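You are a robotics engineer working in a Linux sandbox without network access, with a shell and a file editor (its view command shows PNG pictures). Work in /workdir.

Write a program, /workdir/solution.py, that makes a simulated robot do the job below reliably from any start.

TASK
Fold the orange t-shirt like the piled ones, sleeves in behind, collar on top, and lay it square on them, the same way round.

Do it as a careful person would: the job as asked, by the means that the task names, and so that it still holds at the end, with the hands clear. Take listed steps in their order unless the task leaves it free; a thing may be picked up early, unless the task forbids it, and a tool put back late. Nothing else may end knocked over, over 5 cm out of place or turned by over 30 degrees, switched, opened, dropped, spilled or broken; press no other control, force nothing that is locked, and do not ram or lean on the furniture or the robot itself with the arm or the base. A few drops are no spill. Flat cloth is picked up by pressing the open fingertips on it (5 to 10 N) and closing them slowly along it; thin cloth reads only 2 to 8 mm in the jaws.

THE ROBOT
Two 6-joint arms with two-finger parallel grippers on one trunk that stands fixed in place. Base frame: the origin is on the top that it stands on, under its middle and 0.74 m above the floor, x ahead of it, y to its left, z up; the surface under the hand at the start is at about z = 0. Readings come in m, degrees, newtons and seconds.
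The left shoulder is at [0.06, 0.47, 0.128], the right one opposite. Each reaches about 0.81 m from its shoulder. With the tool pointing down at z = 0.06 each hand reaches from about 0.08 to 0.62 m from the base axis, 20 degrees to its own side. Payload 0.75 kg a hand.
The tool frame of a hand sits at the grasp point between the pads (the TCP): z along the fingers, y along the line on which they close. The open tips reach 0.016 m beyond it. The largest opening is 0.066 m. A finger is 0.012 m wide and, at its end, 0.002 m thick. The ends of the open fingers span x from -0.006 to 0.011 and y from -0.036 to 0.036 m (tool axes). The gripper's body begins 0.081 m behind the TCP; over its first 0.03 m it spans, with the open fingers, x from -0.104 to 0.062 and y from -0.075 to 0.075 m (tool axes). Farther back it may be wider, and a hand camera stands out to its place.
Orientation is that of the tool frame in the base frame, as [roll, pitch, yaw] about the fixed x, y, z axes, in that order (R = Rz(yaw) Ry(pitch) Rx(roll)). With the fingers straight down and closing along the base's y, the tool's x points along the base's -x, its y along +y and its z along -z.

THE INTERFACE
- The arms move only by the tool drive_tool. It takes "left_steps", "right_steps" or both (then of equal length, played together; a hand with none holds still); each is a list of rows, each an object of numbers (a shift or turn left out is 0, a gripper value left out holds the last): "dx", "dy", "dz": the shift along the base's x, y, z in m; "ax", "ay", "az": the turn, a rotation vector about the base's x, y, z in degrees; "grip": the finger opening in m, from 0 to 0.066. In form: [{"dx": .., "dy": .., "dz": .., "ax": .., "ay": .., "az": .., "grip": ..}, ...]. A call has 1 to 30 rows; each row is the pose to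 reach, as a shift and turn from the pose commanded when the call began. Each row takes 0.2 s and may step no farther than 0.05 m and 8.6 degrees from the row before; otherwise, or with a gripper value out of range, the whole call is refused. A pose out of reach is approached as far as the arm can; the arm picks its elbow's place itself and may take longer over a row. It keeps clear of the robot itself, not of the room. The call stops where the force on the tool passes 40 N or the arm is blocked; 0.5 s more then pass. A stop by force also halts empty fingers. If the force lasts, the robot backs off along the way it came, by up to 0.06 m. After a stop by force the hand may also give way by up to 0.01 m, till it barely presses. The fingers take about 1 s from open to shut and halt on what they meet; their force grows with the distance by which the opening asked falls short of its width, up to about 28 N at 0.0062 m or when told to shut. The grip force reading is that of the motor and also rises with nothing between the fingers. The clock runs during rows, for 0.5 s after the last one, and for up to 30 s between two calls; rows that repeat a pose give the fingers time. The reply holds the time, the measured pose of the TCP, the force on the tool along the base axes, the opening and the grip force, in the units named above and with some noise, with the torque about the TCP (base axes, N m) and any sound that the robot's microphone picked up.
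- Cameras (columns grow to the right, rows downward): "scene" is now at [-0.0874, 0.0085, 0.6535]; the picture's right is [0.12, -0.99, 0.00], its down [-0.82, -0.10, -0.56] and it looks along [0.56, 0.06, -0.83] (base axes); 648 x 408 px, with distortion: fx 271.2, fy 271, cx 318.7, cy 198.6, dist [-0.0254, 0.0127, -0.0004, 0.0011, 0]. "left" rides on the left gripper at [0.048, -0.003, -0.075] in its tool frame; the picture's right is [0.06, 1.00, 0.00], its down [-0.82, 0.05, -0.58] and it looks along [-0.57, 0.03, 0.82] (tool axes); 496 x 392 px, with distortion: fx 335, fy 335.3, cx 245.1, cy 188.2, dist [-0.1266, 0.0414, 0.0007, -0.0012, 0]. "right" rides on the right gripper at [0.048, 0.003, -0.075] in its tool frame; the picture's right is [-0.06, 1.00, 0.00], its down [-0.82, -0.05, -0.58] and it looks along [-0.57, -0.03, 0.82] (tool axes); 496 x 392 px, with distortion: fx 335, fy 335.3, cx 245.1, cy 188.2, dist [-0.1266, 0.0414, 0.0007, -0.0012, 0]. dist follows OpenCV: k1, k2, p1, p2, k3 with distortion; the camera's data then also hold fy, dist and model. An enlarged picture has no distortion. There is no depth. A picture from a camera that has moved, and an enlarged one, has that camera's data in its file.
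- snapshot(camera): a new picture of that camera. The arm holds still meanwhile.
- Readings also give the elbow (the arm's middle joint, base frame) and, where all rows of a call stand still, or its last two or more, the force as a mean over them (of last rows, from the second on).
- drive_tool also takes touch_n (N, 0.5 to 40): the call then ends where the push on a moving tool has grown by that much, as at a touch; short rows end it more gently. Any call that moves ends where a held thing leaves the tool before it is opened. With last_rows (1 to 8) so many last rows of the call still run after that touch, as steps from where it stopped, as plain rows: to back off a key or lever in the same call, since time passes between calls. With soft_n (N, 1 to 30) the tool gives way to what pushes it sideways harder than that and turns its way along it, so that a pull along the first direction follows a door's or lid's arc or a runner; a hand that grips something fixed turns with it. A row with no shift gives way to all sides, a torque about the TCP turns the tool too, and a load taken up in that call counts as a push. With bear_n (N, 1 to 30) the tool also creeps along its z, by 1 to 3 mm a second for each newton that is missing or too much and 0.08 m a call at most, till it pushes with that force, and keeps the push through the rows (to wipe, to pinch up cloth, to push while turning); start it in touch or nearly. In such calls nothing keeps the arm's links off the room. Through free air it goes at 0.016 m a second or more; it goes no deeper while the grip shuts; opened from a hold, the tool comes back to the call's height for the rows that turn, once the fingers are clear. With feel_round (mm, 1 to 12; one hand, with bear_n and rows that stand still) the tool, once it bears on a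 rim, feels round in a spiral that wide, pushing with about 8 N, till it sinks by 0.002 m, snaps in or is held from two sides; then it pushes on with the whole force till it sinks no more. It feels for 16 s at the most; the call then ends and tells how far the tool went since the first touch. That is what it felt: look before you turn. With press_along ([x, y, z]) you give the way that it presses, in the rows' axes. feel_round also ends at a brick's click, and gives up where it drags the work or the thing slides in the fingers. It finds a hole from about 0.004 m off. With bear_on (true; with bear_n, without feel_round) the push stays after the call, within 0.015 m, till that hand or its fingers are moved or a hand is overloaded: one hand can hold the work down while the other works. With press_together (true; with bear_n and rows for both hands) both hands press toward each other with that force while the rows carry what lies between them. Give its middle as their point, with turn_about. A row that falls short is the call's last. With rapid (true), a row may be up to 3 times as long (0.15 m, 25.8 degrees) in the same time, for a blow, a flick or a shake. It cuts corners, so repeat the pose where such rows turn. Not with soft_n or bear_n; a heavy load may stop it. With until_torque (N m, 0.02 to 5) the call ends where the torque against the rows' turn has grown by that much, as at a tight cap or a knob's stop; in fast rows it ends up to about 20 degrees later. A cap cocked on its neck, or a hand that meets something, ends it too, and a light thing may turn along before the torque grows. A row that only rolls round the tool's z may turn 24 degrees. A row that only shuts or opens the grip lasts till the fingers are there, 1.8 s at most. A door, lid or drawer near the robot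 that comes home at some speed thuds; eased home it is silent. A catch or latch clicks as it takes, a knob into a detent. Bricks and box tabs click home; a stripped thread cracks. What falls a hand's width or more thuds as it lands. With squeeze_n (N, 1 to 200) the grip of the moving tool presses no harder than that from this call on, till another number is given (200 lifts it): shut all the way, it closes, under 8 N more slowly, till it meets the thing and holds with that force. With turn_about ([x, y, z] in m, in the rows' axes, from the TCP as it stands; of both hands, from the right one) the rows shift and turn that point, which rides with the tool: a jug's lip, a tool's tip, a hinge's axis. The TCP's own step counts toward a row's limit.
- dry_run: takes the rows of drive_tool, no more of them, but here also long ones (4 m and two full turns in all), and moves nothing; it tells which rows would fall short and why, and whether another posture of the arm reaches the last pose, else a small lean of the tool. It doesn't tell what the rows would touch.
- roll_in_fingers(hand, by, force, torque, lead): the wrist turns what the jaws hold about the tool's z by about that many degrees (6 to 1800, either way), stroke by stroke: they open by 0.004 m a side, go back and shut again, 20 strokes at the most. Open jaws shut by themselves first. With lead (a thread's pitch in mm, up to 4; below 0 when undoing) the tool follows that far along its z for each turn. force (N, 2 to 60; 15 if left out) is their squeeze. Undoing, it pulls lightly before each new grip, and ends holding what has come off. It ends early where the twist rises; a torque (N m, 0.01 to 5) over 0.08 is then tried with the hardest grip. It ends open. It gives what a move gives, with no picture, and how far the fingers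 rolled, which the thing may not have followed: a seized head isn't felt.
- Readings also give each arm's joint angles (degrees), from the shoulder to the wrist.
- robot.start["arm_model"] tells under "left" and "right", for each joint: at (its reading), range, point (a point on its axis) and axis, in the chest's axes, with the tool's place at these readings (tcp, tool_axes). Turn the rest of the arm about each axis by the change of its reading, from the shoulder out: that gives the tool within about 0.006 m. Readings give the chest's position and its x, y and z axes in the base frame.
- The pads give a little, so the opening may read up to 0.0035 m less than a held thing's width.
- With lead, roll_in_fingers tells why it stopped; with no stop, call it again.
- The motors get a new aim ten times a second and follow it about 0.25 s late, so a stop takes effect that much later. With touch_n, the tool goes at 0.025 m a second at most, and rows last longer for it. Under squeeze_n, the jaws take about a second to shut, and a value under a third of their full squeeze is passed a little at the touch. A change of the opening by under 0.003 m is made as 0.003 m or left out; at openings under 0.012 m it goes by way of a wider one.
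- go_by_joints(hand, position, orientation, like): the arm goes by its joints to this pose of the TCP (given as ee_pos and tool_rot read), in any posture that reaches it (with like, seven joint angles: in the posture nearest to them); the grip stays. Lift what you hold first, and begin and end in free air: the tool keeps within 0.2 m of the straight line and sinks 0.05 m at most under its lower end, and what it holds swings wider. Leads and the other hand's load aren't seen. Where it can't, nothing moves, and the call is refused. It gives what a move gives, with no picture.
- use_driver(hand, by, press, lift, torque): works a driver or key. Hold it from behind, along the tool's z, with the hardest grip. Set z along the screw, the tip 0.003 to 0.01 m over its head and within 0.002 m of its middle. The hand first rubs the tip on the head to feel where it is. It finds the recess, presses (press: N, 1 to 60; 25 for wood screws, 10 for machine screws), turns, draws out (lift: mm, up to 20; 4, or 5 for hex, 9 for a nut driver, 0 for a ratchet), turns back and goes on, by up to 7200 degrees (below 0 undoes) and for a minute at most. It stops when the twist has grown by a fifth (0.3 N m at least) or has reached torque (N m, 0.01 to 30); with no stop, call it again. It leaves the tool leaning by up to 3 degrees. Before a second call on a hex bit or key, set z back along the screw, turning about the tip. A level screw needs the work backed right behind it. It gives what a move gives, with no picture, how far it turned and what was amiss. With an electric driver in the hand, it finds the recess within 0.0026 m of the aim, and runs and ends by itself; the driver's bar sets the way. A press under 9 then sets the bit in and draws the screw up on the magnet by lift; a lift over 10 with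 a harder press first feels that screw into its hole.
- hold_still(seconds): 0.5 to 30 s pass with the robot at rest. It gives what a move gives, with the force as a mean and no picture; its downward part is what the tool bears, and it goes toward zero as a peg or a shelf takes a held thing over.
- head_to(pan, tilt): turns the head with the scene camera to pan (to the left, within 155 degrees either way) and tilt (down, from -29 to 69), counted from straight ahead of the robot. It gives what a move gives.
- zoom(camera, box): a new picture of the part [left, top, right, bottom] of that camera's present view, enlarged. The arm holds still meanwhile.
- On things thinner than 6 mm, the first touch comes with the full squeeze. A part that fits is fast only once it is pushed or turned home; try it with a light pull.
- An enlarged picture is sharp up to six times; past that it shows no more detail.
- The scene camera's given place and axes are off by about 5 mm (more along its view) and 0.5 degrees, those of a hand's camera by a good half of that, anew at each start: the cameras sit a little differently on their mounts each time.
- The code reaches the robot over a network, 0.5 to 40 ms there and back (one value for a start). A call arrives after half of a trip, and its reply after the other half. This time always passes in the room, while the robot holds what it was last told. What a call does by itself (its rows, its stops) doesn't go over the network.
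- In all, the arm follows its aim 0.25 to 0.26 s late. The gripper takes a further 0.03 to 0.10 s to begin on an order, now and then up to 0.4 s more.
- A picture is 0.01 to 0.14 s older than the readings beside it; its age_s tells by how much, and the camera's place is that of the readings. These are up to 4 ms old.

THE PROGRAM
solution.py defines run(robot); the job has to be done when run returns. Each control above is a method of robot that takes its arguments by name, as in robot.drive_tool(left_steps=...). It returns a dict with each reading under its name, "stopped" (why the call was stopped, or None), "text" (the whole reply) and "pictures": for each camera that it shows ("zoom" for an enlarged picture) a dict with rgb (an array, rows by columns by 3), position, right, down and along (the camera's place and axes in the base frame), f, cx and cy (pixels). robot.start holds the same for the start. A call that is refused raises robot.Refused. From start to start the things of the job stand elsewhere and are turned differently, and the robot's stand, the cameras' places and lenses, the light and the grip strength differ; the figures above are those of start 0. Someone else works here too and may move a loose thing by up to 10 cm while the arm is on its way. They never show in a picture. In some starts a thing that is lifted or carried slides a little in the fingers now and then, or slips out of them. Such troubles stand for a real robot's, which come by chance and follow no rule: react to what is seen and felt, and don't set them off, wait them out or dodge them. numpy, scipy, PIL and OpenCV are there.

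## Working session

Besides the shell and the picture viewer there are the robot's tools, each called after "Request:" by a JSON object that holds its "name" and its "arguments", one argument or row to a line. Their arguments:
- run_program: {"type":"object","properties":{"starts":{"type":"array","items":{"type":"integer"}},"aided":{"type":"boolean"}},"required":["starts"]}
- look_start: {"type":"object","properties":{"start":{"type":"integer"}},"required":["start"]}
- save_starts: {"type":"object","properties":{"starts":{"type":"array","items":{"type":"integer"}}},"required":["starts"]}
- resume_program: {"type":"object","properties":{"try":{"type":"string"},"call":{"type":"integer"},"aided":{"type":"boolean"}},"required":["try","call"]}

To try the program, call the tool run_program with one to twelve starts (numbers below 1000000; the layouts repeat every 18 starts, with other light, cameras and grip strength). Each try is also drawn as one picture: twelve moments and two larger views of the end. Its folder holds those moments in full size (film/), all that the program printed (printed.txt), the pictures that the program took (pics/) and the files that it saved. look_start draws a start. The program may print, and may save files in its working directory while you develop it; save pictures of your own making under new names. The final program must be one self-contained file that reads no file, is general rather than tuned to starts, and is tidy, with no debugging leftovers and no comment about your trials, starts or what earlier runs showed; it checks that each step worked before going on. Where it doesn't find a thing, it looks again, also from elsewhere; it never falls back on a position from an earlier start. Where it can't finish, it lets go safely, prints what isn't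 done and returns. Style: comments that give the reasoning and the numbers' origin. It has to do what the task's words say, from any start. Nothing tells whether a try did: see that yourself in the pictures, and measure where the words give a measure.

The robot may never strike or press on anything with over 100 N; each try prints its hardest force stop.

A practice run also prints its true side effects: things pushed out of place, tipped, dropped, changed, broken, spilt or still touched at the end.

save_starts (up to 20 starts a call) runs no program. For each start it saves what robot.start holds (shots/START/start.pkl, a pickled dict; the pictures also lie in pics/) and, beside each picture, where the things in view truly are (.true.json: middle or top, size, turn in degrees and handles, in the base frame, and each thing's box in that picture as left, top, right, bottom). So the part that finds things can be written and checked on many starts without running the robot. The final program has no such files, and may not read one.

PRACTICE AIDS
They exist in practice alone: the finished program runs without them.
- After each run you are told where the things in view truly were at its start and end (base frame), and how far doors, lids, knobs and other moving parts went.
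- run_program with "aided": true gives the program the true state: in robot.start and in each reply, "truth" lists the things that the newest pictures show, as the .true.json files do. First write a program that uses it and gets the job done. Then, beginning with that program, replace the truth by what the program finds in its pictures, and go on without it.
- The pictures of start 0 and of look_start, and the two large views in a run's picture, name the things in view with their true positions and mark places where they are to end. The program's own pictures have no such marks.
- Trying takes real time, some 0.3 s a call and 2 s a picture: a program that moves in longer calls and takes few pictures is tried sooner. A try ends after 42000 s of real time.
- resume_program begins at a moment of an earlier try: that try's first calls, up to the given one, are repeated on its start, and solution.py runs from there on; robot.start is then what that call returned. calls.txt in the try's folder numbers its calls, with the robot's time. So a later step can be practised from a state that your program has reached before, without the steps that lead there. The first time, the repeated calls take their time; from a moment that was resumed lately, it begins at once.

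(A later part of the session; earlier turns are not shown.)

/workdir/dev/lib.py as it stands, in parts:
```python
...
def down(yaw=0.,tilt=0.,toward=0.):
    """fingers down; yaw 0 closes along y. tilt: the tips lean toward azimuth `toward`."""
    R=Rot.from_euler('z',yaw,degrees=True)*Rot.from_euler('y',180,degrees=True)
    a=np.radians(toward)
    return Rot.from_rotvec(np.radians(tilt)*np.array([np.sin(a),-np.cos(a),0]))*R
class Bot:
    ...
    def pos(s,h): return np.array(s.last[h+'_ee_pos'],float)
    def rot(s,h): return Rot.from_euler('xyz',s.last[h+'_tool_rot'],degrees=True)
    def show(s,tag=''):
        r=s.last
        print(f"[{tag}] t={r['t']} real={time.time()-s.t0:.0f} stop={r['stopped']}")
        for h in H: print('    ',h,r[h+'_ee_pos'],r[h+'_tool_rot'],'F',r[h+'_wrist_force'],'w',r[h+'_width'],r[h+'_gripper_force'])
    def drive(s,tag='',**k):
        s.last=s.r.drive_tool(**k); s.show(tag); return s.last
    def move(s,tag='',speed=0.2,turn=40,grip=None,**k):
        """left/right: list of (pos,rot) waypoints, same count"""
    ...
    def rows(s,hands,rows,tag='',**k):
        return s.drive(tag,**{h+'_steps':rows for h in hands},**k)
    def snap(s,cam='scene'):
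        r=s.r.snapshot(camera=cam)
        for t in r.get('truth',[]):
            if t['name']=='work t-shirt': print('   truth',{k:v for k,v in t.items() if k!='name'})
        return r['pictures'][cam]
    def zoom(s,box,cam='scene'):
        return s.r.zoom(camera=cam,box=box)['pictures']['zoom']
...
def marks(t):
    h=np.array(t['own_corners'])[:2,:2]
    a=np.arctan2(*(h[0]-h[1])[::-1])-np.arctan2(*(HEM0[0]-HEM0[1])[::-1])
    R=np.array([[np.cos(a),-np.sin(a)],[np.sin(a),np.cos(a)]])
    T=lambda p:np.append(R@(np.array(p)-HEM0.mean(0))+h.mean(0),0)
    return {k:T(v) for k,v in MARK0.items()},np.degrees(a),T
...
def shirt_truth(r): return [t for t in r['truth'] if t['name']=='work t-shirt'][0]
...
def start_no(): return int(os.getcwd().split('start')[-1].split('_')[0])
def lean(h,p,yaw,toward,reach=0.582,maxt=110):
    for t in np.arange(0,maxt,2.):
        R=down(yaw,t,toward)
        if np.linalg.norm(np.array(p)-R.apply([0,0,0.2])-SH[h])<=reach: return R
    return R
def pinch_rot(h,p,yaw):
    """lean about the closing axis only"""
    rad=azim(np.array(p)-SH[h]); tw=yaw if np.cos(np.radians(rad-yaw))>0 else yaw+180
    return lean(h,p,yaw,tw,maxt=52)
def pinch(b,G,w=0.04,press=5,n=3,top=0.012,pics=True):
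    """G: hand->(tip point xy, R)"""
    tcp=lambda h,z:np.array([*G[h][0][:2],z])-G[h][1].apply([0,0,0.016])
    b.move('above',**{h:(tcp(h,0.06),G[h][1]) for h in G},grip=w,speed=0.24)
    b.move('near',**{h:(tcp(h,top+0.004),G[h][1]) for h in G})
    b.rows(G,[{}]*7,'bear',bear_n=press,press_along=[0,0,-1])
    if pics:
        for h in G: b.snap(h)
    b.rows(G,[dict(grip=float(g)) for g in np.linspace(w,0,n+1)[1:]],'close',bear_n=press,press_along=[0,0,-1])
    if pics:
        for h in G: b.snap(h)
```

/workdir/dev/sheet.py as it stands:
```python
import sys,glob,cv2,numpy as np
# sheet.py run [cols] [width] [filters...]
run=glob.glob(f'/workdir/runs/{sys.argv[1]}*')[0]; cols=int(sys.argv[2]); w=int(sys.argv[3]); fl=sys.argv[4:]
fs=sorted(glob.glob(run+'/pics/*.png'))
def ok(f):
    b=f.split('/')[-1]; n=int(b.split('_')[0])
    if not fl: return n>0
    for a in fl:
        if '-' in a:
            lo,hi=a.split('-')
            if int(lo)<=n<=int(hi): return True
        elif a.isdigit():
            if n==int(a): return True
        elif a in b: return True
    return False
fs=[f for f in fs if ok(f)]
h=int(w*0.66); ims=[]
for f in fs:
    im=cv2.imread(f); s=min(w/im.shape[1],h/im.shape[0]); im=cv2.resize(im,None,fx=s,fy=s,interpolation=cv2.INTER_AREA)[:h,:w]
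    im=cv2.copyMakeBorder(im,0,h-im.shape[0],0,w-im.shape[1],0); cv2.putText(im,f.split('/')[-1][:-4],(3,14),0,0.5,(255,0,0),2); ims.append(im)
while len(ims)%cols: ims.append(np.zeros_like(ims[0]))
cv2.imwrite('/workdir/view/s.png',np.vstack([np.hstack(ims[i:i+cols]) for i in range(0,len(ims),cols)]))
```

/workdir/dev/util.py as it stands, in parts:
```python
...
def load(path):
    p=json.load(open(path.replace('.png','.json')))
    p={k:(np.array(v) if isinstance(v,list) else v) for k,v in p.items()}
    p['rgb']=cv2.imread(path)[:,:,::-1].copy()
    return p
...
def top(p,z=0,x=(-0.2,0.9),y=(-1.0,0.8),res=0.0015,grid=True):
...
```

```bash
cd /workdir; for d in runs/00[5-9]*; do echo $d; ls -l --time-style=full-iso $d/solution.py $d/printed.txt | awk '{print $7}'; grep -v truth $d/printed.txt | cut -c1-150; done
```

```text
runs/005_start1
01:09:56.863505367
01:04:19.866360008
[above] t=4.3 real=8 stop=None
     left [0.2445, 0.1405, 0.0736] [-178.2, -0.6, 80.7] F [2.2, -2.3, -0.9] w 0.055 0.1
     right [0.185, -0.1558, 0.0808] [179.3, 0.4, -99.7] F [0.1, -0.1, 0.8] w 0.055 0.1
[near] t=5.2 real=12 stop=None
     left [0.2454, 0.1373, 0.042] [179.4, 0.9, 80.1] F [0.3, -0.3, 0.3] w 0.055 0.1
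     right [0.1841, -0.1565, 0.0323] [179.8, -0.1, -99.5] F [0.1, -0.2, 1.5] w 0.055 0.0
[bear] t=7.1 real=66 stop=None
     left [0.2452, 0.1374, 0.0256] [179.4, 0.9, 80.1] F [0.5, 0.0, 1.2] w 0.055 0.1
     right [0.1845, -0.1555, 0.0192] [179.9, 0.1, -99.6] F [-1.3, -0.6, 6.5] w 0.0549 0.0
[close] t=13.7 real=265 stop=None
     left [0.2448, 0.1366, 0.021] [179.3, 1.2, 79.9] F [-0.1, 0.0, 5.1] w 0.0044 17.4
     right [0.1844, -0.1552, 0.0187] [-179.9, 0.1, -99.5] F [-0.2, -0.6, 6.4] w 0.0038 8.3
[lift] t=14.8 real=300 stop=None
     left [0.2439, 0.138, 0.1084] [-179.4, -0.3, 79.8] F [-0.1, -0.7, -1.8] w 0.0042 17.3
     right [0.1829, -0.1583, 0.1083] [179.7, -1.4, -99.4] F [0.0, 0.4, -1.6] w 0.0037 8.4
[lift] t=16.3 real=336 stop=None
     left [0.3237, 0.1223, 0.2941] [179.9, 0.5, 79.9] F [-1.6, 1.7, -2.2] w 0.0042 16.3
     right [0.2626, -0.1714, 0.2909] [179.7, -0.5, -99.6] F [-0.4, -0.9, -2.4] w 0.0037 8.3
runs/005_start14
01:11:03.701549850
01:04:19.011036736
[above] t=2.7 real=6 stop=None
     left [0.3887, 0.1789, 0.0727] [-179.6, -1.0, 156.2] F [3.1, -2.0, -0.5] w 0.0399 0.0
     right [0.3531, -0.2233, 0.0806] [179.7, 0.5, -166.6] F [-0.4, 0.1, 0.3] w 0.0399 0.0
[near] t=3.6 real=12 stop=None
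     left [0.3911, 0.1766, 0.0433] [-179.4, 1.1, 155.7] F [1.3, -1.0, 1.8] w 0.0399 0.1
     right [0.349, -0.2207, 0.0325] [180.0, -0.1, -165.6] F [0.0, -0.1, 0.8] w 0.0399 0.1
[bear] t=5.5 real=69 stop=None
     left [0.3913, 0.1764, 0.0233] [-179.4, 1.1, 155.7] F [0.0, -0.1, 1.6] w 0.0399 0.0
     right [0.3492, -0.2205, 0.0228] [179.9, 0.1, -165.5] F [-0.9, -0.4, 7.8] w 0.0399 0.0
[close] t=7.5 real=140 stop=None
     left [0.3897, 0.1744, 0.0203] [-179.4, 1.4, 155.7] F [-1.4, 0.6, 8.1] w 0.003 33.1
     right [0.3472, -0.2176, 0.0223] [179.7, 0.2, -165.3] F [0.8, 2.1, 5.3] w 0.003 32.8
[lift] t=8.6 real=186 stop=None
     left [0.3852, 0.1762, 0.1009] [-179.8, -0.4, 155.7] F [0.6, -1.2, -1.9] w 0.003 32.8
     right [0.3445, -0.2204, 0.11] [-179.4, -1.6, -165.2] F [0.3, 1.0, -1.9] w 0.003 33.1
[hang] t=12.6 real=306 stop=None
     left [0.5604, 0.1782, 0.556] [16.9, 87.5, 16.1] F [-3.2, 3.5, -3.4] w 0.003 32.9
     right [0.5557, -0.1784, 0.5489] [-8.2, 87.8, -7.1] F [-1.4, -1.5, -2.5] w 0.003 33.3
[lay] t=17.1 real=381 stop=None
     left [0.0961, 0.1909, 0.0496] [179.7, 1.6, -179.4] F [0.7, -0.5, 2.2] w 0.003 33.2
     right [0.0985, -0.191, 0.05] [-179.5, 1.5, 179.5] F [0.1, 0.8, 0.3] w 0.003 32.5
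[open] t=18.3 real=397 stop=None
     left [0.096, 0.1916, 0.0479] [179.5, 1.6, -179.3] F [-0.8, 0.0, 1.9] w 0.03 0.1
     right [0.0985, -0.1913, 0.0481] [-179.3, 1.5, 179.5] F [0.8, 0.7, 0.4] w 0.03 0.0
[up] t=21.0 real=402 stop=None
     left [0.2478, 0.4492, 0.2947] [179.9, -0.5, -179.8] F [-1.0, 1.2, -2.0] w 0.03 0.2
     right [0.2493, -0.4473, 0.2958] [179.9, -0.4, -179.9] F [-1.5, 0.3, -1.1] w 0.03 0.2
runs/005_start17
01:09:41.593546386
01:04:19.183573969
[above] t=2.6 real=5 stop=None
     left [0.417, 0.206, 0.0795] [-179.6, 0.0, 178.4] F [0.6, -0.6, 0.6] w 0.0502 0.0
     right [0.3058, -0.1749, 0.2778] [-179.6, -0.5, -179.8] F [0.3, 0.0, -0.5] w 0.0661 0.1
[near] t=3.6 real=7 stop=None
     left [0.4168, 0.2069, 0.0349] [-179.6, 0.1, 178.1] F [0.2, -0.9, 0.5] w 0.0502 0.0
     right [0.3058, -0.1749, 0.2778] [-179.6, -0.5, -179.8] F [0.4, -0.8, -0.2] w 0.0661 0.1
[bear] t=5.5 real=54 stop=None
     left [0.4175, 0.2063, 0.0186] [-179.4, 0.5, 177.9] F [-1.0, 0.1, 8.2] w 0.0498 0.1
     right [0.3059, -0.1748, 0.2778] [-179.6, -0.6, -179.8] F [0.3, 0.3, -0.2] w 0.0661 0.0
[close] t=11.7 real=246 stop=None
     left [0.4144, 0.202, 0.019] [-179.1, 0.4, 177.3] F [0.6, -2.6, 6.8] w 0.0049 5.4
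     right [0.3059, -0.1748, 0.2777] [-179.6, -0.6, -179.8] F [-0.6, -0.5, 0.0] w 0.0661 0.1
[drag] t=13.4 real=291 stop=None
     left [0.3669, 0.4071, 0.0316] [-179.5, -0.5, 177.8] F [3.0, -1.5, -1.2] w 0.0046 4.3
     right [0.3059, -0.1747, 0.2777] [-179.6, -0.6, -179.8] F [0.9, -0.6, 0.2] w 0.0661 0.0
[open] t=14.6 real=311 stop=None
     left [0.3659, 0.4076, 0.0315] [-179.6, -0.7, 177.6] F [1.1, -0.2, -1.4] w 0.0395 0.2
     right [0.3059, -0.1747, 0.2777] [-179.6, -0.6, -179.8] F [-0.1, 0.1, -0.2] w 0.0661 0.1
[up] t=16.7 real=319 stop=None
     left [0.3649, 0.4068, 0.1774] [-179.7, -1.3, 177.7] F [0.8, -0.7, -2.1] w 0.0395 0.1
     right [0.2503, -0.4519, 0.255] [179.6, 0.3, 179.9] F [1.8, 0.4, 1.2] w 0.0661 0.0
runs/005_start6
01:15:45.041561716
01:04:20.019265677
[clear] t=3.2 real=6 stop=None
     left [0.3308, 0.1214, 0.2102] [179.2, -0.6, 179.6] F [0.4, 0.6, 1.1] w 0.0661 0.1
     right [0.2498, -0.4201, 0.2056] [179.5, 0.2, 179.9] F [0.8, -0.3, 1.4] w 0.0661 0.0
[above] t=5.3 real=10 stop=None
     left [0.2971, -0.1106, 0.0666] [179.2, 48.0, 173.2] F [-1.7, 3.8, 0.5] w 0.0399 0.2
     right [0.249, -0.4201, 0.2048] [179.5, 0.1, -180.0] F [2.1, 0.1, 1.1] w 0.0661 0.1
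[near] t=6.2 real=18 stop=None
     left [0.2997, -0.1119, 0.0277] [179.4, 47.8, 175.1] F [-1.2, 4.7, 0.5] w 0.0399 0.1
     right [0.249, -0.4201, 0.2047] [179.5, 0.1, 179.9] F [1.1, 0.5, 0.9] w 0.0661 0.1
[bear] t=8.2 real=71 stop=None
     left [0.3014, -0.115, 0.0183] [-179.5, 48.5, 175.7] F [-0.5, 1.8, 5.3] w 0.0403 0.2
     right [0.2488, -0.4202, 0.2045] [179.5, 0.1, 179.9] F [1.2, 0.2, 1.1] w 0.0661 0.1
[close] t=10.2 real=142 stop=None
     left [0.3041, -0.1154, 0.0179] [-179.1, 49.0, 176.1] F [0.2, -0.3, 5.7] w 0.0065 18.6
     right [0.2487, -0.4202, 0.2043] [179.5, 0.1, 179.9] F [1.6, 0.4, -0.2] w 0.0661 0.0
[lift] t=12.8 real=224 stop=None
     left [0.3033, 0.0255, 0.1364] [178.8, -2.3, 146.1] F [-0.1, 0.4, -1.0] w 0.0061 16.9
     right [0.2487, -0.4202, 0.2043] [179.5, 0.0, 179.9] F [-0.1, -0.2, 0.5] w 0.0661 0.1
[above] t=14.5 real=264 stop=None
     left [0.3029, 0.0249, 0.1388] [179.0, -2.3, 146.1] F [0.7, -0.4, -0.8] w 0.0061 16.6
     right [0.2944, -0.2241, 0.0748] [-179.0, 0.2, 150.1] F [-1.1, -1.3, -0.2] w 0.0399 0.0
[near] t=15.5 real=284 stop=None
     left [0.3029, 0.0248, 0.1392] [179.1, -2.3, 146.1] F [0.9, -1.7, -2.5] w 0.0061 16.9
     right [0.3042, -0.2139, 0.0298] [179.1, 0.6, 150.0] F [0.9, 0.5, 0.6] w 0.0399 0.1
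[bear] t=17.4 real=323 stop=None
     left [0.3029, 0.0247, 0.1399] [179.1, -2.2, 146.1] F [0.5, -0.3, -2.1] w 0.0061 17.1
     right [0.3045, -0.2137, 0.017] [178.9, 0.7, 150.0] F [-1.5, 0.1, 11.5] w 0.0403 1.5
[close] t=18.8 real=352 stop=None
     left [0.3029, 0.0246, 0.1404] [179.1, -2.2, 146.1] F [1.0, 0.0, -2.5] w 0.0061 16.6
     right [0.3036, -0.215, 0.0173] [179.1, 0.4, 150.0] F [-0.2, -0.4, 4.3] w 0.0 26.0
[lift] t=19.8 real=373 stop=None
     left [0.3029, 0.0242, 0.1407] [179.2, -2.1, 146.1] F [0.6, -1.2, -1.0] w 0.0061 16.5
     right [0.3007, -0.2181, 0.0674] [-179.7, 0.1, 150.0] F [-0.2, -0.2, -1.6] w 0.0 26.0
[spread] t=22.7 real=435 stop=None
     left [0.421, 0.2926, 0.392] [172.1, 1.4, 89.3] F [-3.0, 1.9, -3.8] w 0.0046 32.4
     right [0.424, -0.288, 0.385] [169.4, 0.9, 90.2] F [-2.4, -1.9, -2.9] w 0.0 25.9
[hang] t=25.6 real=489 stop=None
     left [0.5845, 0.2924, 0.5724] [91.2, -0.9, 89.5] F [-2.8, 1.2, -5.0] w 0.0042 33.6
     right [0.5835, -0.2941, 0.5773] [90.4, -0.2, 90.7] F [-1.7, -0.8, -2.0] w 0.0 25.5
[lay] t=30.8 real=589 stop=None
     left [0.1252, 0.3005, 0.0925] [178.2, -1.0, 90.8] F [1.6, -1.1, 0.8] w 0.0038 33.0
     right [0.1271, -0.2994, 0.0893] [179.0, 0.9, 89.9] F [0.9, 1.8, 1.2] w 0.0 25.5
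[fold] t=32.2 real=621 stop=None
     left [0.2037, 0.298, 0.0389] [-179.7, 0.1, 89.9] F [-1.9, 0.6, 3.8] w 0.0038 33.0
     right [0.2053, -0.2998, 0.0374] [180.0, 0.4, 90.1] F [-0.9, -1.5, -0.1] w 0.0 25.7
[open] t=33.4 real=651 stop=None
     left [0.2048, 0.2974, 0.0385] [-179.6, 0.2, 90.1] F [-1.8, 1.7, 2.7] w 0.0293 0.1
     right [0.2063, -0.2993, 0.0375] [-179.9, 0.3, 90.2] F [-0.9, -1.7, 0.1] w 0.03 0.0
[up] t=35.5 real=682 stop=None
     left [0.2047, 0.3548, 0.2966] [-180.0, 0.1, 90.2] F [0.6, 0.0, -1.4] w 0.0296 0.1
     right [0.2036, -0.3554, 0.2958] [-179.5, 0.1, 89.7] F [-0.5, 0.9, -1.3] w 0.03 0.1
runs/005_start9
01:08:28.173543290
01:04:19.644590099
[above] t=4.4 real=9 stop=None
     left [0.2442, 0.1929, 0.082] [136.4, -0.1, 91.3] F [-0.2, -0.7, -0.4] w 0.05 0.1
     right [0.2599, -0.1131, 0.0746] [-151.8, -1.0, -88.9] F [0.9, 2.2, -1.1] w 0.05 0.1
[near] t=5.4 real=20 stop=None
     left [0.2475, 0.1894, 0.0366] [135.0, 0.3, 91.0] F [0.0, -1.1, 2.0] w 0.05 0.0
     right [0.2617, -0.1089, 0.0398] [-149.4, 1.1, -88.2] F [0.6, 0.4, 0.5] w 0.05 0.0
[bear] t=7.2 real=73 stop=None
     left [0.2472, 0.1889, 0.0297] [134.8, 0.2, 91.1] F [-0.1, -0.9, 2.3] w 0.05 0.1
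     right [0.2613, -0.109, 0.0302] [-149.4, 1.1, -88.2] F [-0.1, -0.1, 1.2] w 0.05 0.0
[slide] t=9.0 real=123 stop=None
     left [0.2978, 0.1912, 0.0275] [134.8, 0.0, 90.5] F [-0.8, 1.2, 5.4] w 0.0496 0.1
     right [0.3118, -0.1102, 0.0304] [-149.6, 0.5, -87.9] F [-0.7, -1.7, 0.8] w 0.05 0.7
[close] t=10.5 real=165 stop=None
     left [0.2998, 0.1917, 0.0264] [134.6, -0.2, 90.6] F [-0.8, 0.3, 1.1] w 0.0055 25.9
     right [0.313, -0.1096, 0.0309] [-149.5, 0.6, -87.8] F [-0.9, -1.6, 0.2] w 0.0042 26.0
[lift] t=11.8 real=207 stop=None
     left [0.2994, 0.1938, 0.1169] [135.1, -1.3, 90.4] F [0.5, -0.6, -2.4] w 0.0054 26.1
     right [0.3131, -0.1077, 0.1172] [-150.1, -0.4, -87.6] F [-0.3, 0.1, -3.1] w 0.0042 26.1
[lift] t=13.4 real=247 stop=None
     left [0.3808, 0.1939, 0.3005] [135.0, -0.2, 90.5] F [-0.8, 1.1, -1.8] w 0.0054 25.9
     right [0.3953, -0.102, 0.3057] [-149.7, 0.6, -88.0] F [-1.4, -3.2, -2.7] w 0.0042 26.4
```

```bash
cd /workdir; python3 dev/sheet.py 005_start1/ 3 450 2>/dev/null; sed -i "s#runs/{sys.argv\[1\]}\*#runs/{sys.argv[1]}#" dev/sheet.py; python3 dev/sheet.py 005_start1 3 400; cp view/s.png view/s1.png;  python3 dev/sheet.py 005_start9 3 400; cp view/s.png view/s2.png; python3 dev/sheet.py 005_start6 3 400; cp view/s.png view/s3.png; python3 dev/sheet.py 005_start14 2 600 scene zoom; cp view/s.png view/s4.png
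```

```text
(no output)
```

View /workdir/view/s1.png

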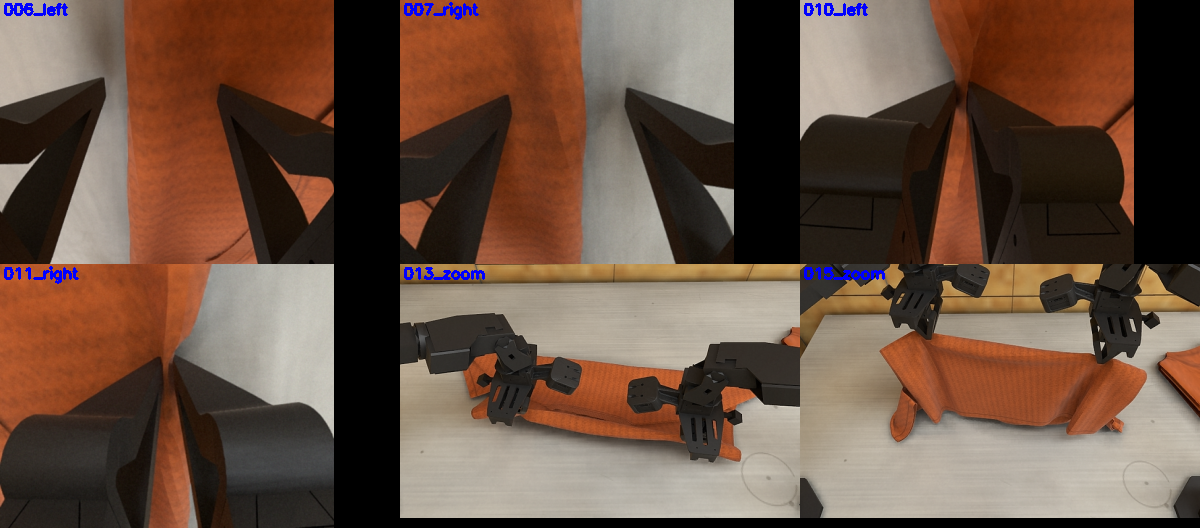

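View /workdir/view/s2.png

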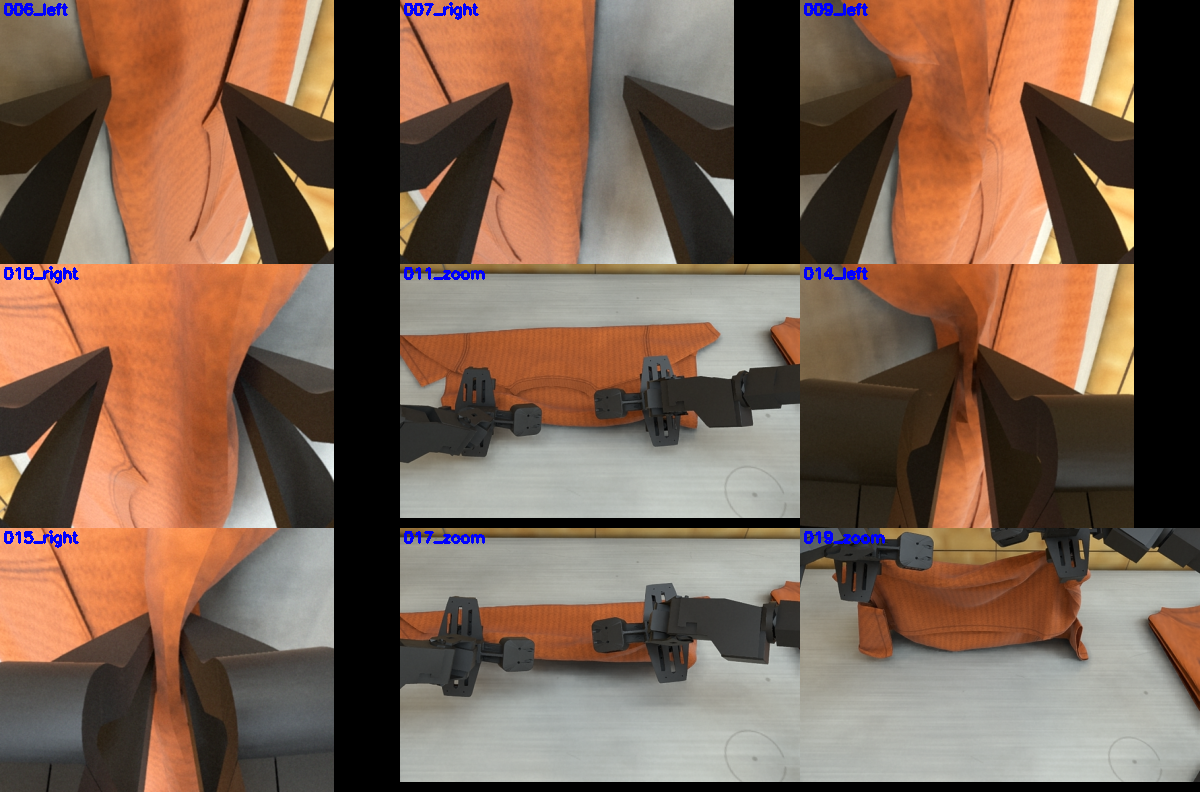

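View /workdir/view/s3.png

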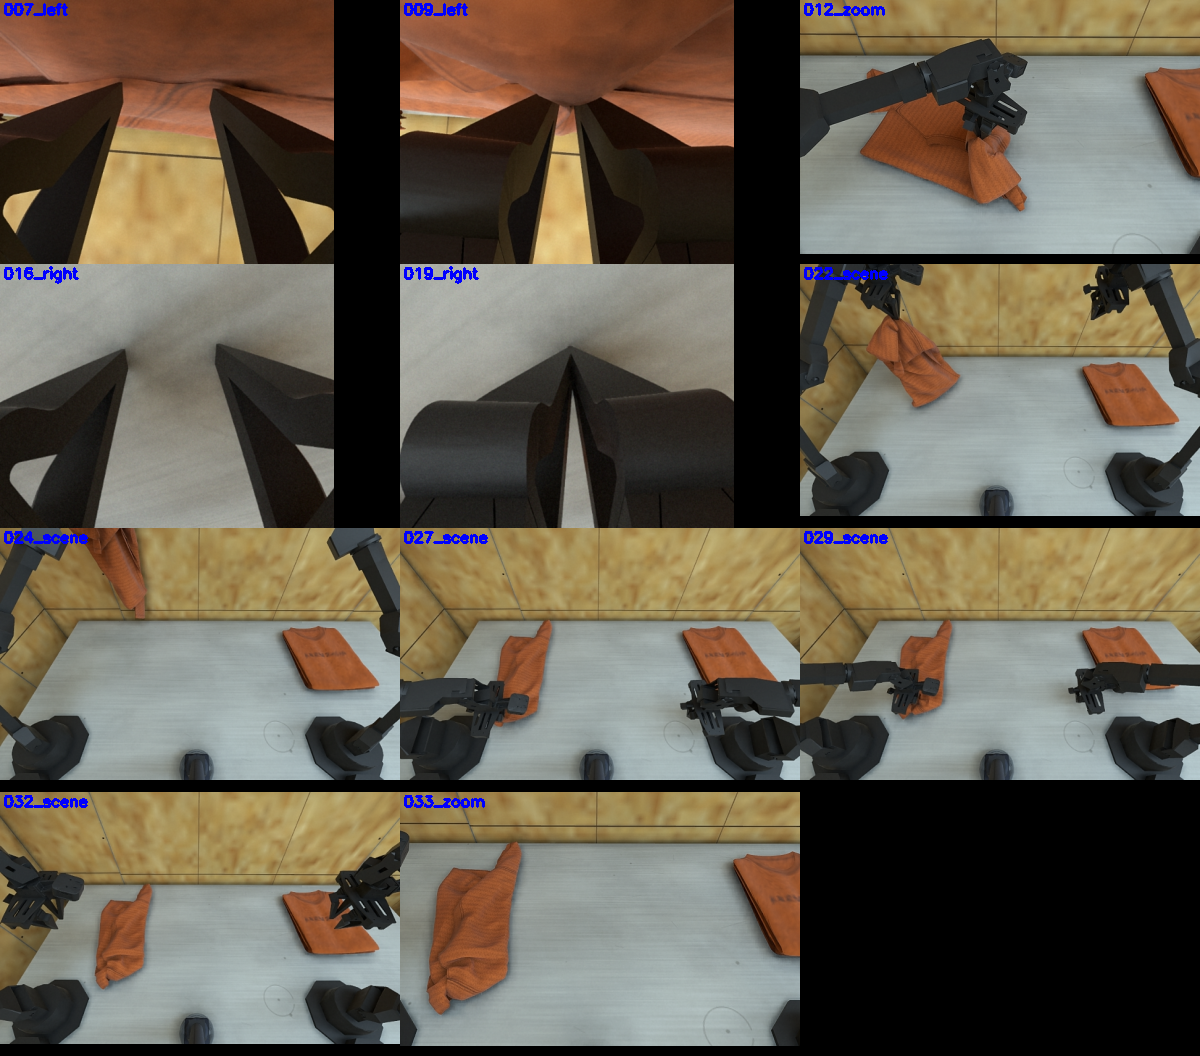

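View /workdir/view/s4.png

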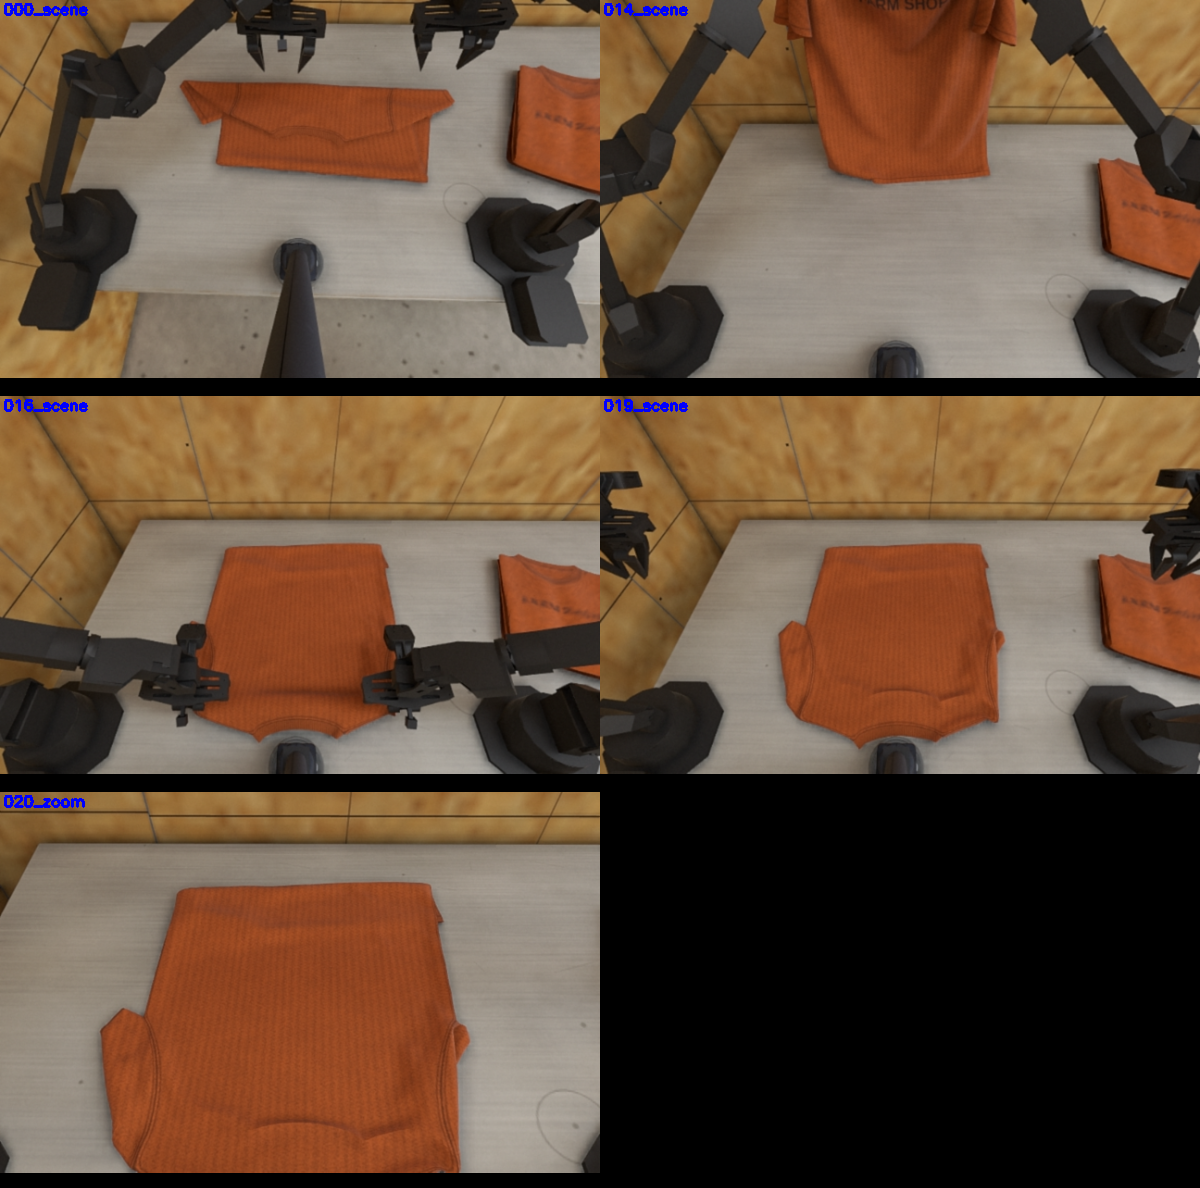

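```bash
cd /workdir/dev; python3 -c "
from util import *
a=top(load('../runs/005_start14/pics/019_scene.png'),z=0.004,x=(0.0,0.75),y=(-0.42,0.42),res=0.0012)
b=cv2.imread('../runs/005_start1/pics/015_zoom.png')
b=cv2.copyMakeBorder(b,0,a.shape[0]-b.shape[0],0,0,0)
cv2.imwrite('../view/a.png',np.hstack([a,b]))
"
```

```text
(no output)
```

View /workdir/view/a.png

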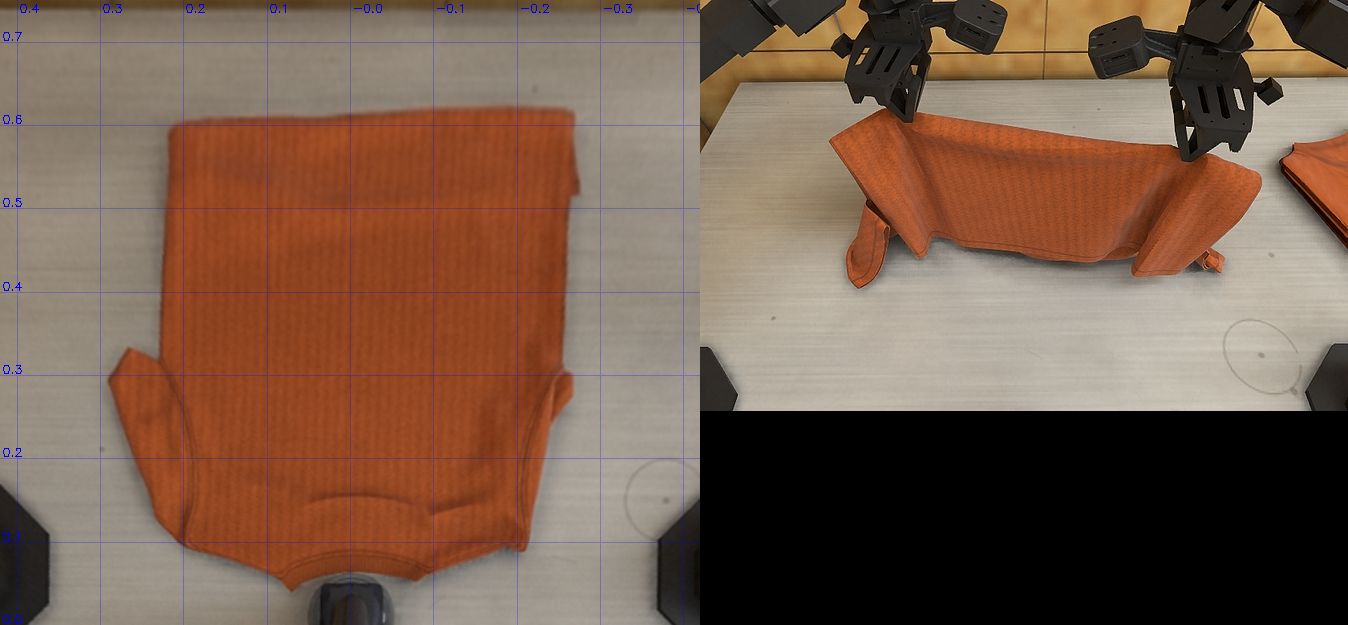

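```bash
cd /workdir; python3 - <<'E'
s=open('dev/lib.py').read()
old=s[s.index("    def show("):s.index("    def drive(")]
new='''    def log(s,*a):
        with open('log.txt','a') as f: print(*a,file=f)
    def show(s,tag=''):
        r=s.last
        s.log(f"{tag:7s} t={r['t']} ({time.time()-s.t0:.0f}s) {r['stopped'] or ''}",' | '.join(f"{h[0].upper()} {np.round(np.array(r[h+'_ee_pos'])*1000).astype(int)} Fz {r[h+'_wrist_force'][2]} w {r[h+'_width']*1000:.1f}/{r[h+'_gripper_force']:.0f}" for h in H))
'''
s=s.replace(old,new)
s=s.replace("""            if t['name']=='work t-shirt': print('   truth',{k:v for k,v in t.items() if k!='name'})""","""            if t['name']=='work t-shirt': s.truth=t; s.log('   truth',t['own_corners'],t['neck'],t['top_z'])""")
s=s[:s.index("def pinch(b")]+'''def pinch(b,G,w=0.04,press=5,top=0.012,pics=False,above=True):
    """G: hand->(tip point xy, R)"""
    tcp=lambda h,z:np.array([*G[h][0][:2],z])-G[h][1].apply([0,0,0.016])
    if above: b.move('above',**{h:(tcp(h,0.05),G[h][1]) for h in G},grip=w,speed=0.24)
    b.move('near',**{h:(tcp(h,top),G[h][1]) for h in G},grip=w)
    b.rows(G,[{}]*5,'bear',bear_n=press,press_along=[0,0,-1])
    if pics:
        for h in G: b.snap(h)
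    b.rows(G,[dict(grip=0)],'close',bear_n=press,press_along=[0,0,-1])
    if pics:
        for h in G: b.snap(h)
def path(L): return {h:[q[h] for q in L] for h in L[0]}
'''
open('dev/lib.py','w').write(s)
E
cat > solution.py <<'E'
import sys; sys.path.insert(0,'/workdir/dev')
from lib import *
def run(robot):
    b=Bot(robot); n=start_no()
    drag,lay={1:('one','P'),3:('two','P'),8:('two','Q'),13:('one','Q'),14:('pinch','F'),6:('two','Q2')}[n]
    m,a,T=marks(shirt_truth(robot.start))
    robot.head_to(pan=0,tilt=48)
    goal=np.array([0.30,0.0,0])
    if drag=='pinch':
        p=T((0.35,0.235)); yaw=a-15
        pinch(b,{'left':(p,down(yaw))},w=0.05)
        q=b.pos('left'); b.move('drag',left=[(q+[0,0.02,0.015],None),(q+goal-m['SR']+0.015*Z,None)])
        b.rows(['left'],[dict(grip=0.04)],'open'); hs=['left']
    else:
        pts={'left':T((0.37,0.13))}; da=0
        if drag=='two': pts={'left':T((0.39,0.17)),'right':T((0.27,-0.17))}; da=0-a
        hs=list(pts)
        G=lambda p,f:m['SR']+f*(goal-m['SR'])+Rot.from_euler('z',f*da,degrees=True).apply(p-m['SR'])
        w=0.05 if drag=='one' else 0.02
        b.move('above',**{h:[(pts[h]+0.07*Z,down(a-19))] for h in hs},grip=w,speed=0.24)
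        b.move('near',**{h:[(pts[h]+0.028*Z,down(a-19))] for h in hs})
        b.rows(hs,[{}]*5,'bear',bear_n=3)
        b.move('drag',**{h:[(G(pts[h],f)+b.pos(h)-pts[h],down(a-19+f*da)) for f in (0.5,1)] for h in hs},bear_n=3,speed=0.15)
    b.move('up',left=[(b.pos('left')+0.08*Z,None)]*2,right=[(b.pos('right')+0.08*Z,None),([0.27,-0.3,0.15],down(-20))])
    b.zoom([100,100,470,350]); b.snap()
    t=b.truth; m,a,T=marks(t)
    p=T((0.246,-0.158)); yaw=a
    pinch(b,{'left':(p,pinch_rot('left',p,yaw))},w=0.04,pics=True)
    b.move('lift',left=[(b.pos('left')+0.06*Z,None),(b.pos('left')+[0,0.12,0.15],down(yaw-40))])
    b.snap(); b.zoom([170,100,480,330])
    m2,a2,T2=marks(b.truth)
    p=T2((0.243,-0.272)); yaw=a2-25
    pinch(b,{'right':(p,pinch_rot('right',p,yaw))},w=0.04,top=0.006,pics=True)
    def P(x,z,s=0.297,dz=0.04,dx=0): return {h:(q,lean(h,q,-90,0)) for h,q in zip(H,(np.array([x,s,z]),np.array([x+dx,-s,z+dz])))}
    b.move('spread',**path([{h:(b.pos(h)+0.05*Z,None) for h in H},P(0.33,0.25,0.25),P(0.38,0.38)])); b.snap()
    if lay in 'PF':
        b.move('hang',**path([P(0.48,0.52),P(0.59,0.56,dz=0.02)])); b.snap()
        if lay=='P':
            b.move('lay',**path([P(0.55,0.47),P(0.18,0.12),P(0.125,0.07)])); b.snap()
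            b.move('fold',**path([P(0.16,0.065),P(0.2,0.035,dz=0,dx=0.04)])); b.snap()
        else:
            b.move('lay',**path([P(0.55,0.47),P(0.18,0.12),P(0.13,0.03,dz=0,dx=-0.03)])); b.snap()
    else:
        b.move('hang',**path([P(0.42,0.52),P(0.43,0.59)])); b.snap()
        if lay=='Q':
            b.move('lay',**path([P(0.40,0.54),P(0.19,0.345)])); b.snap()
            b.move('lay',**path([P(0.23,0.29),P(0.5,0.06,dx=0.02,dz=0.02),P(0.535,0.03,dx=0.04,dz=0)])); b.snap()
        else:
            b.move('lay',**path([P(0.12,0.59),P(0.10,0.55),P(0.6,0.06,dx=0.02,dz=0.02),P(0.62,0.03,dx=0.03,dz=0)])); b.snap()
    b.rows(H,[dict(grip=0.03)],'open')
    b.move('up',**path([{h:(b.pos(h)+0.08*Z,None) for h in H},P(0.25,0.3,0.5,dz=0)])); b.snap(); b.zoom([140,100,510,350])
E
```

```text
(no output)
```

Request:
{"name": "run_program", "arguments": {
  "starts": [1,3,8,13,14,6],
  "aided": true
}}

```text
start 1: the program ran to its end; ended at 39 s after 35 calls; force stops 0; side effects: none; picture: runs/006_start1/film.png
truly, at the start (base frame, m): work t-shirt middle [0.359, -0.02, 0.007], its own corners (two of the hem, then the upper outer ends) [[0.499, 0.163, 0.002], [0.356, -0.313, 0.002], [0.373, -0.365, 0.008], [0.509, 0.335, 0.018]], the middle of its top edge [0.309, 0.012, 0.01], 45% lying open
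truly, at the end (base frame, m): work t-shirt middle [0.329, 0.05, 0.005], its own corners (two of the hem, then the upper outer ends) [[0.558, -0.307, 0.002], [0.219, -0.305, 0.026], [0.186, 0.213, 0.001], [0.654, 0.236, 0.003]], the middle of its top edge [0.294, 0.353, 0.002], 82% lying open; folded work t-shirt middle [0.381, -0.633, 0.029], turned -71.0 degrees; folded work t-shirt middle [0.396, -0.637, 0.009], turned -74.0 degrees

start 3: the program ran to its end; ended at 41 s after 35 calls; force stops 0; side effects: none; picture: runs/006_start3/film.png
truly, at the start (base frame, m): work t-shirt middle [0.417, -0.065, 0.007], its own corners (two of the hem, then the upper outer ends) [[0.574, 0.104, 0.002], [0.386, -0.357, 0.002], [0.398, -0.41, 0.008], [0.599, 0.273, 0.018]], the middle of its top edge [0.37, -0.029, 0.01], 46% lying open; folded work t-shirt middle [0.452, -0.654, 0.029], turned -80.0 degrees; folded work t-shirt middle [0.468, -0.65, 0.009], turned -83.0 degrees
truly, at the end (base frame, m): work t-shirt middle [0.336, 0.048, 0.006], its own corners (two of the hem, then the upper outer ends) [[0.56, -0.312, 0.002], [0.258, -0.313, 0.019], [0.193, 0.201, 0.005], [0.646, 0.243, 0.007]], the middle of its top edge [0.296, 0.35, 0.002], 81% lying open; folded work t-shirt middle [0.452, -0.654, 0.029], turned -80.0 degrees; folded work t-shirt middle [0.468, -0.65, 0.009], turned -83.0 degrees

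start 8: the program ran to its end; ended at 41 s after 35 calls; force stops 0; side effects: none; picture: runs/006_start8/film.png
truly, at the start (base frame, m): work t-shirt middle [0.433, -0.028, 0.007], its own corners (two of the hem, then the upper outer ends) [[0.519, 0.186, 0.002], [0.509, -0.311, 0.002], [0.54, -0.356, 0.008], [0.482, 0.354, 0.018]], the middle of its top edge [0.377, -0.011, 0.01], 46% lying open; folded work t-shirt middle [0.399, -0.583, 0.029], turned -82.0 degrees; folded work t-shirt middle [0.415, -0.58, 0.009], turned -84.0 degrees
truly, at the end (base frame, m): work t-shirt middle [0.382, 0.038, 0.005], its own corners (two of the hem, then the upper outer ends) [[0.327, -0.329, 0.002], [0.57, -0.311, 0.016], [0.387, 0.215, 0.014], [0.483, 0.199, 0.001]], the middle of its top edge [0.356, 0.347, 0.002], 63% lying open; folded work t-shirt middle [0.399, -0.583, 0.029], turned -82.0 degrees; folded work t-shirt middle [0.415, -0.58, 0.009], turned -84.0 degrees

start 13: the program ran to its end; ended at 44 s after 35 calls; force stops 0; side effects: none; picture: runs/006_start13/film.png
truly, at the start (base frame, m): work t-shirt middle [0.364, -0.03, 0.007], its own corners (two of the hem, then the upper outer ends) [[0.559, 0.093, 0.002], [0.259, -0.304, 0.002], [0.257, -0.358, 0.008], [0.627, 0.25, 0.018]], the middle of its top edge [0.328, 0.017, 0.01], 46% lying open
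truly, at the end (base frame, m): work t-shirt middle [0.38, 0.034, 0.006], its own corners (two of the hem, then the upper outer ends) [[0.3, -0.339, 0.002], [0.555, -0.312, 0.017], [0.383, 0.216, 0.015], [0.479, 0.19, 0.001]], the middle of its top edge [0.347, 0.343, 0.002], 62% lying open; folded work t-shirt middle [0.369, -0.636, 0.029], turned -84.0 degrees; folded work t-shirt middle [0.386, -0.636, 0.009], turned -87.0 degrees

start 14: the program ran to its end; ended at 39 s after 35 calls; force stops 0; side effects: none; picture: runs/006_start14/film.png
truly, at the start (base frame, m): work t-shirt middle [0.371, -0.044, 0.007], its own corners (two of the hem, then the upper outer ends) [[0.493, 0.151, 0.002], [0.396, -0.337, 0.002], [0.418, -0.386, 0.008], [0.486, 0.323, 0.018]], the middle of its top edge [0.318, -0.018, 0.01], 45% lying open
truly, at the end (base frame, m): work t-shirt middle [0.42, -0.282, 0.02], its own corners (two of the hem, then the upper outer ends) [[0.581, -0.168, 0.002], [0.441, -0.365, 0.002], [0.078, -0.311, 0.018], [0.576, -0.148, 0.017]], the middle of its top edge [0.365, -0.259, 0.002], 24% lying open; folded work t-shirt middle [0.363, -0.674, 0.029], turned -109.0 degrees; folded work t-shirt middle [0.374, -0.676, 0.009], turned -111.0 degrees

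start 6: the program ran to its end; ended at 36 s after 34 calls; force stops 0; side effects: work tee is still touched; picture: runs/006_start6/film.png
truly, at the start (base frame, m): work t-shirt middle [0.389, 0.047, 0.007], its own corners (two of the hem, then the upper outer ends) [[0.567, 0.191, 0.002], [0.317, -0.238, 0.002], [0.321, -0.292, 0.008], [0.618, 0.356, 0.018]], the middle of its top edge [0.348, 0.089, 0.01], 46% lying open
truly, at the end (base frame, m): work t-shirt middle [0.163, -0.264, 0.033], its own corners (two of the hem, then the upper outer ends) [[0.335, -0.218, 0.002], [0.068, -0.308, 0.002], [0.071, -0.153, 0.001], [0.343, -0.255, 0.024]], the middle of its top edge [0.134, -0.221, 0.029], 18% lying open
```

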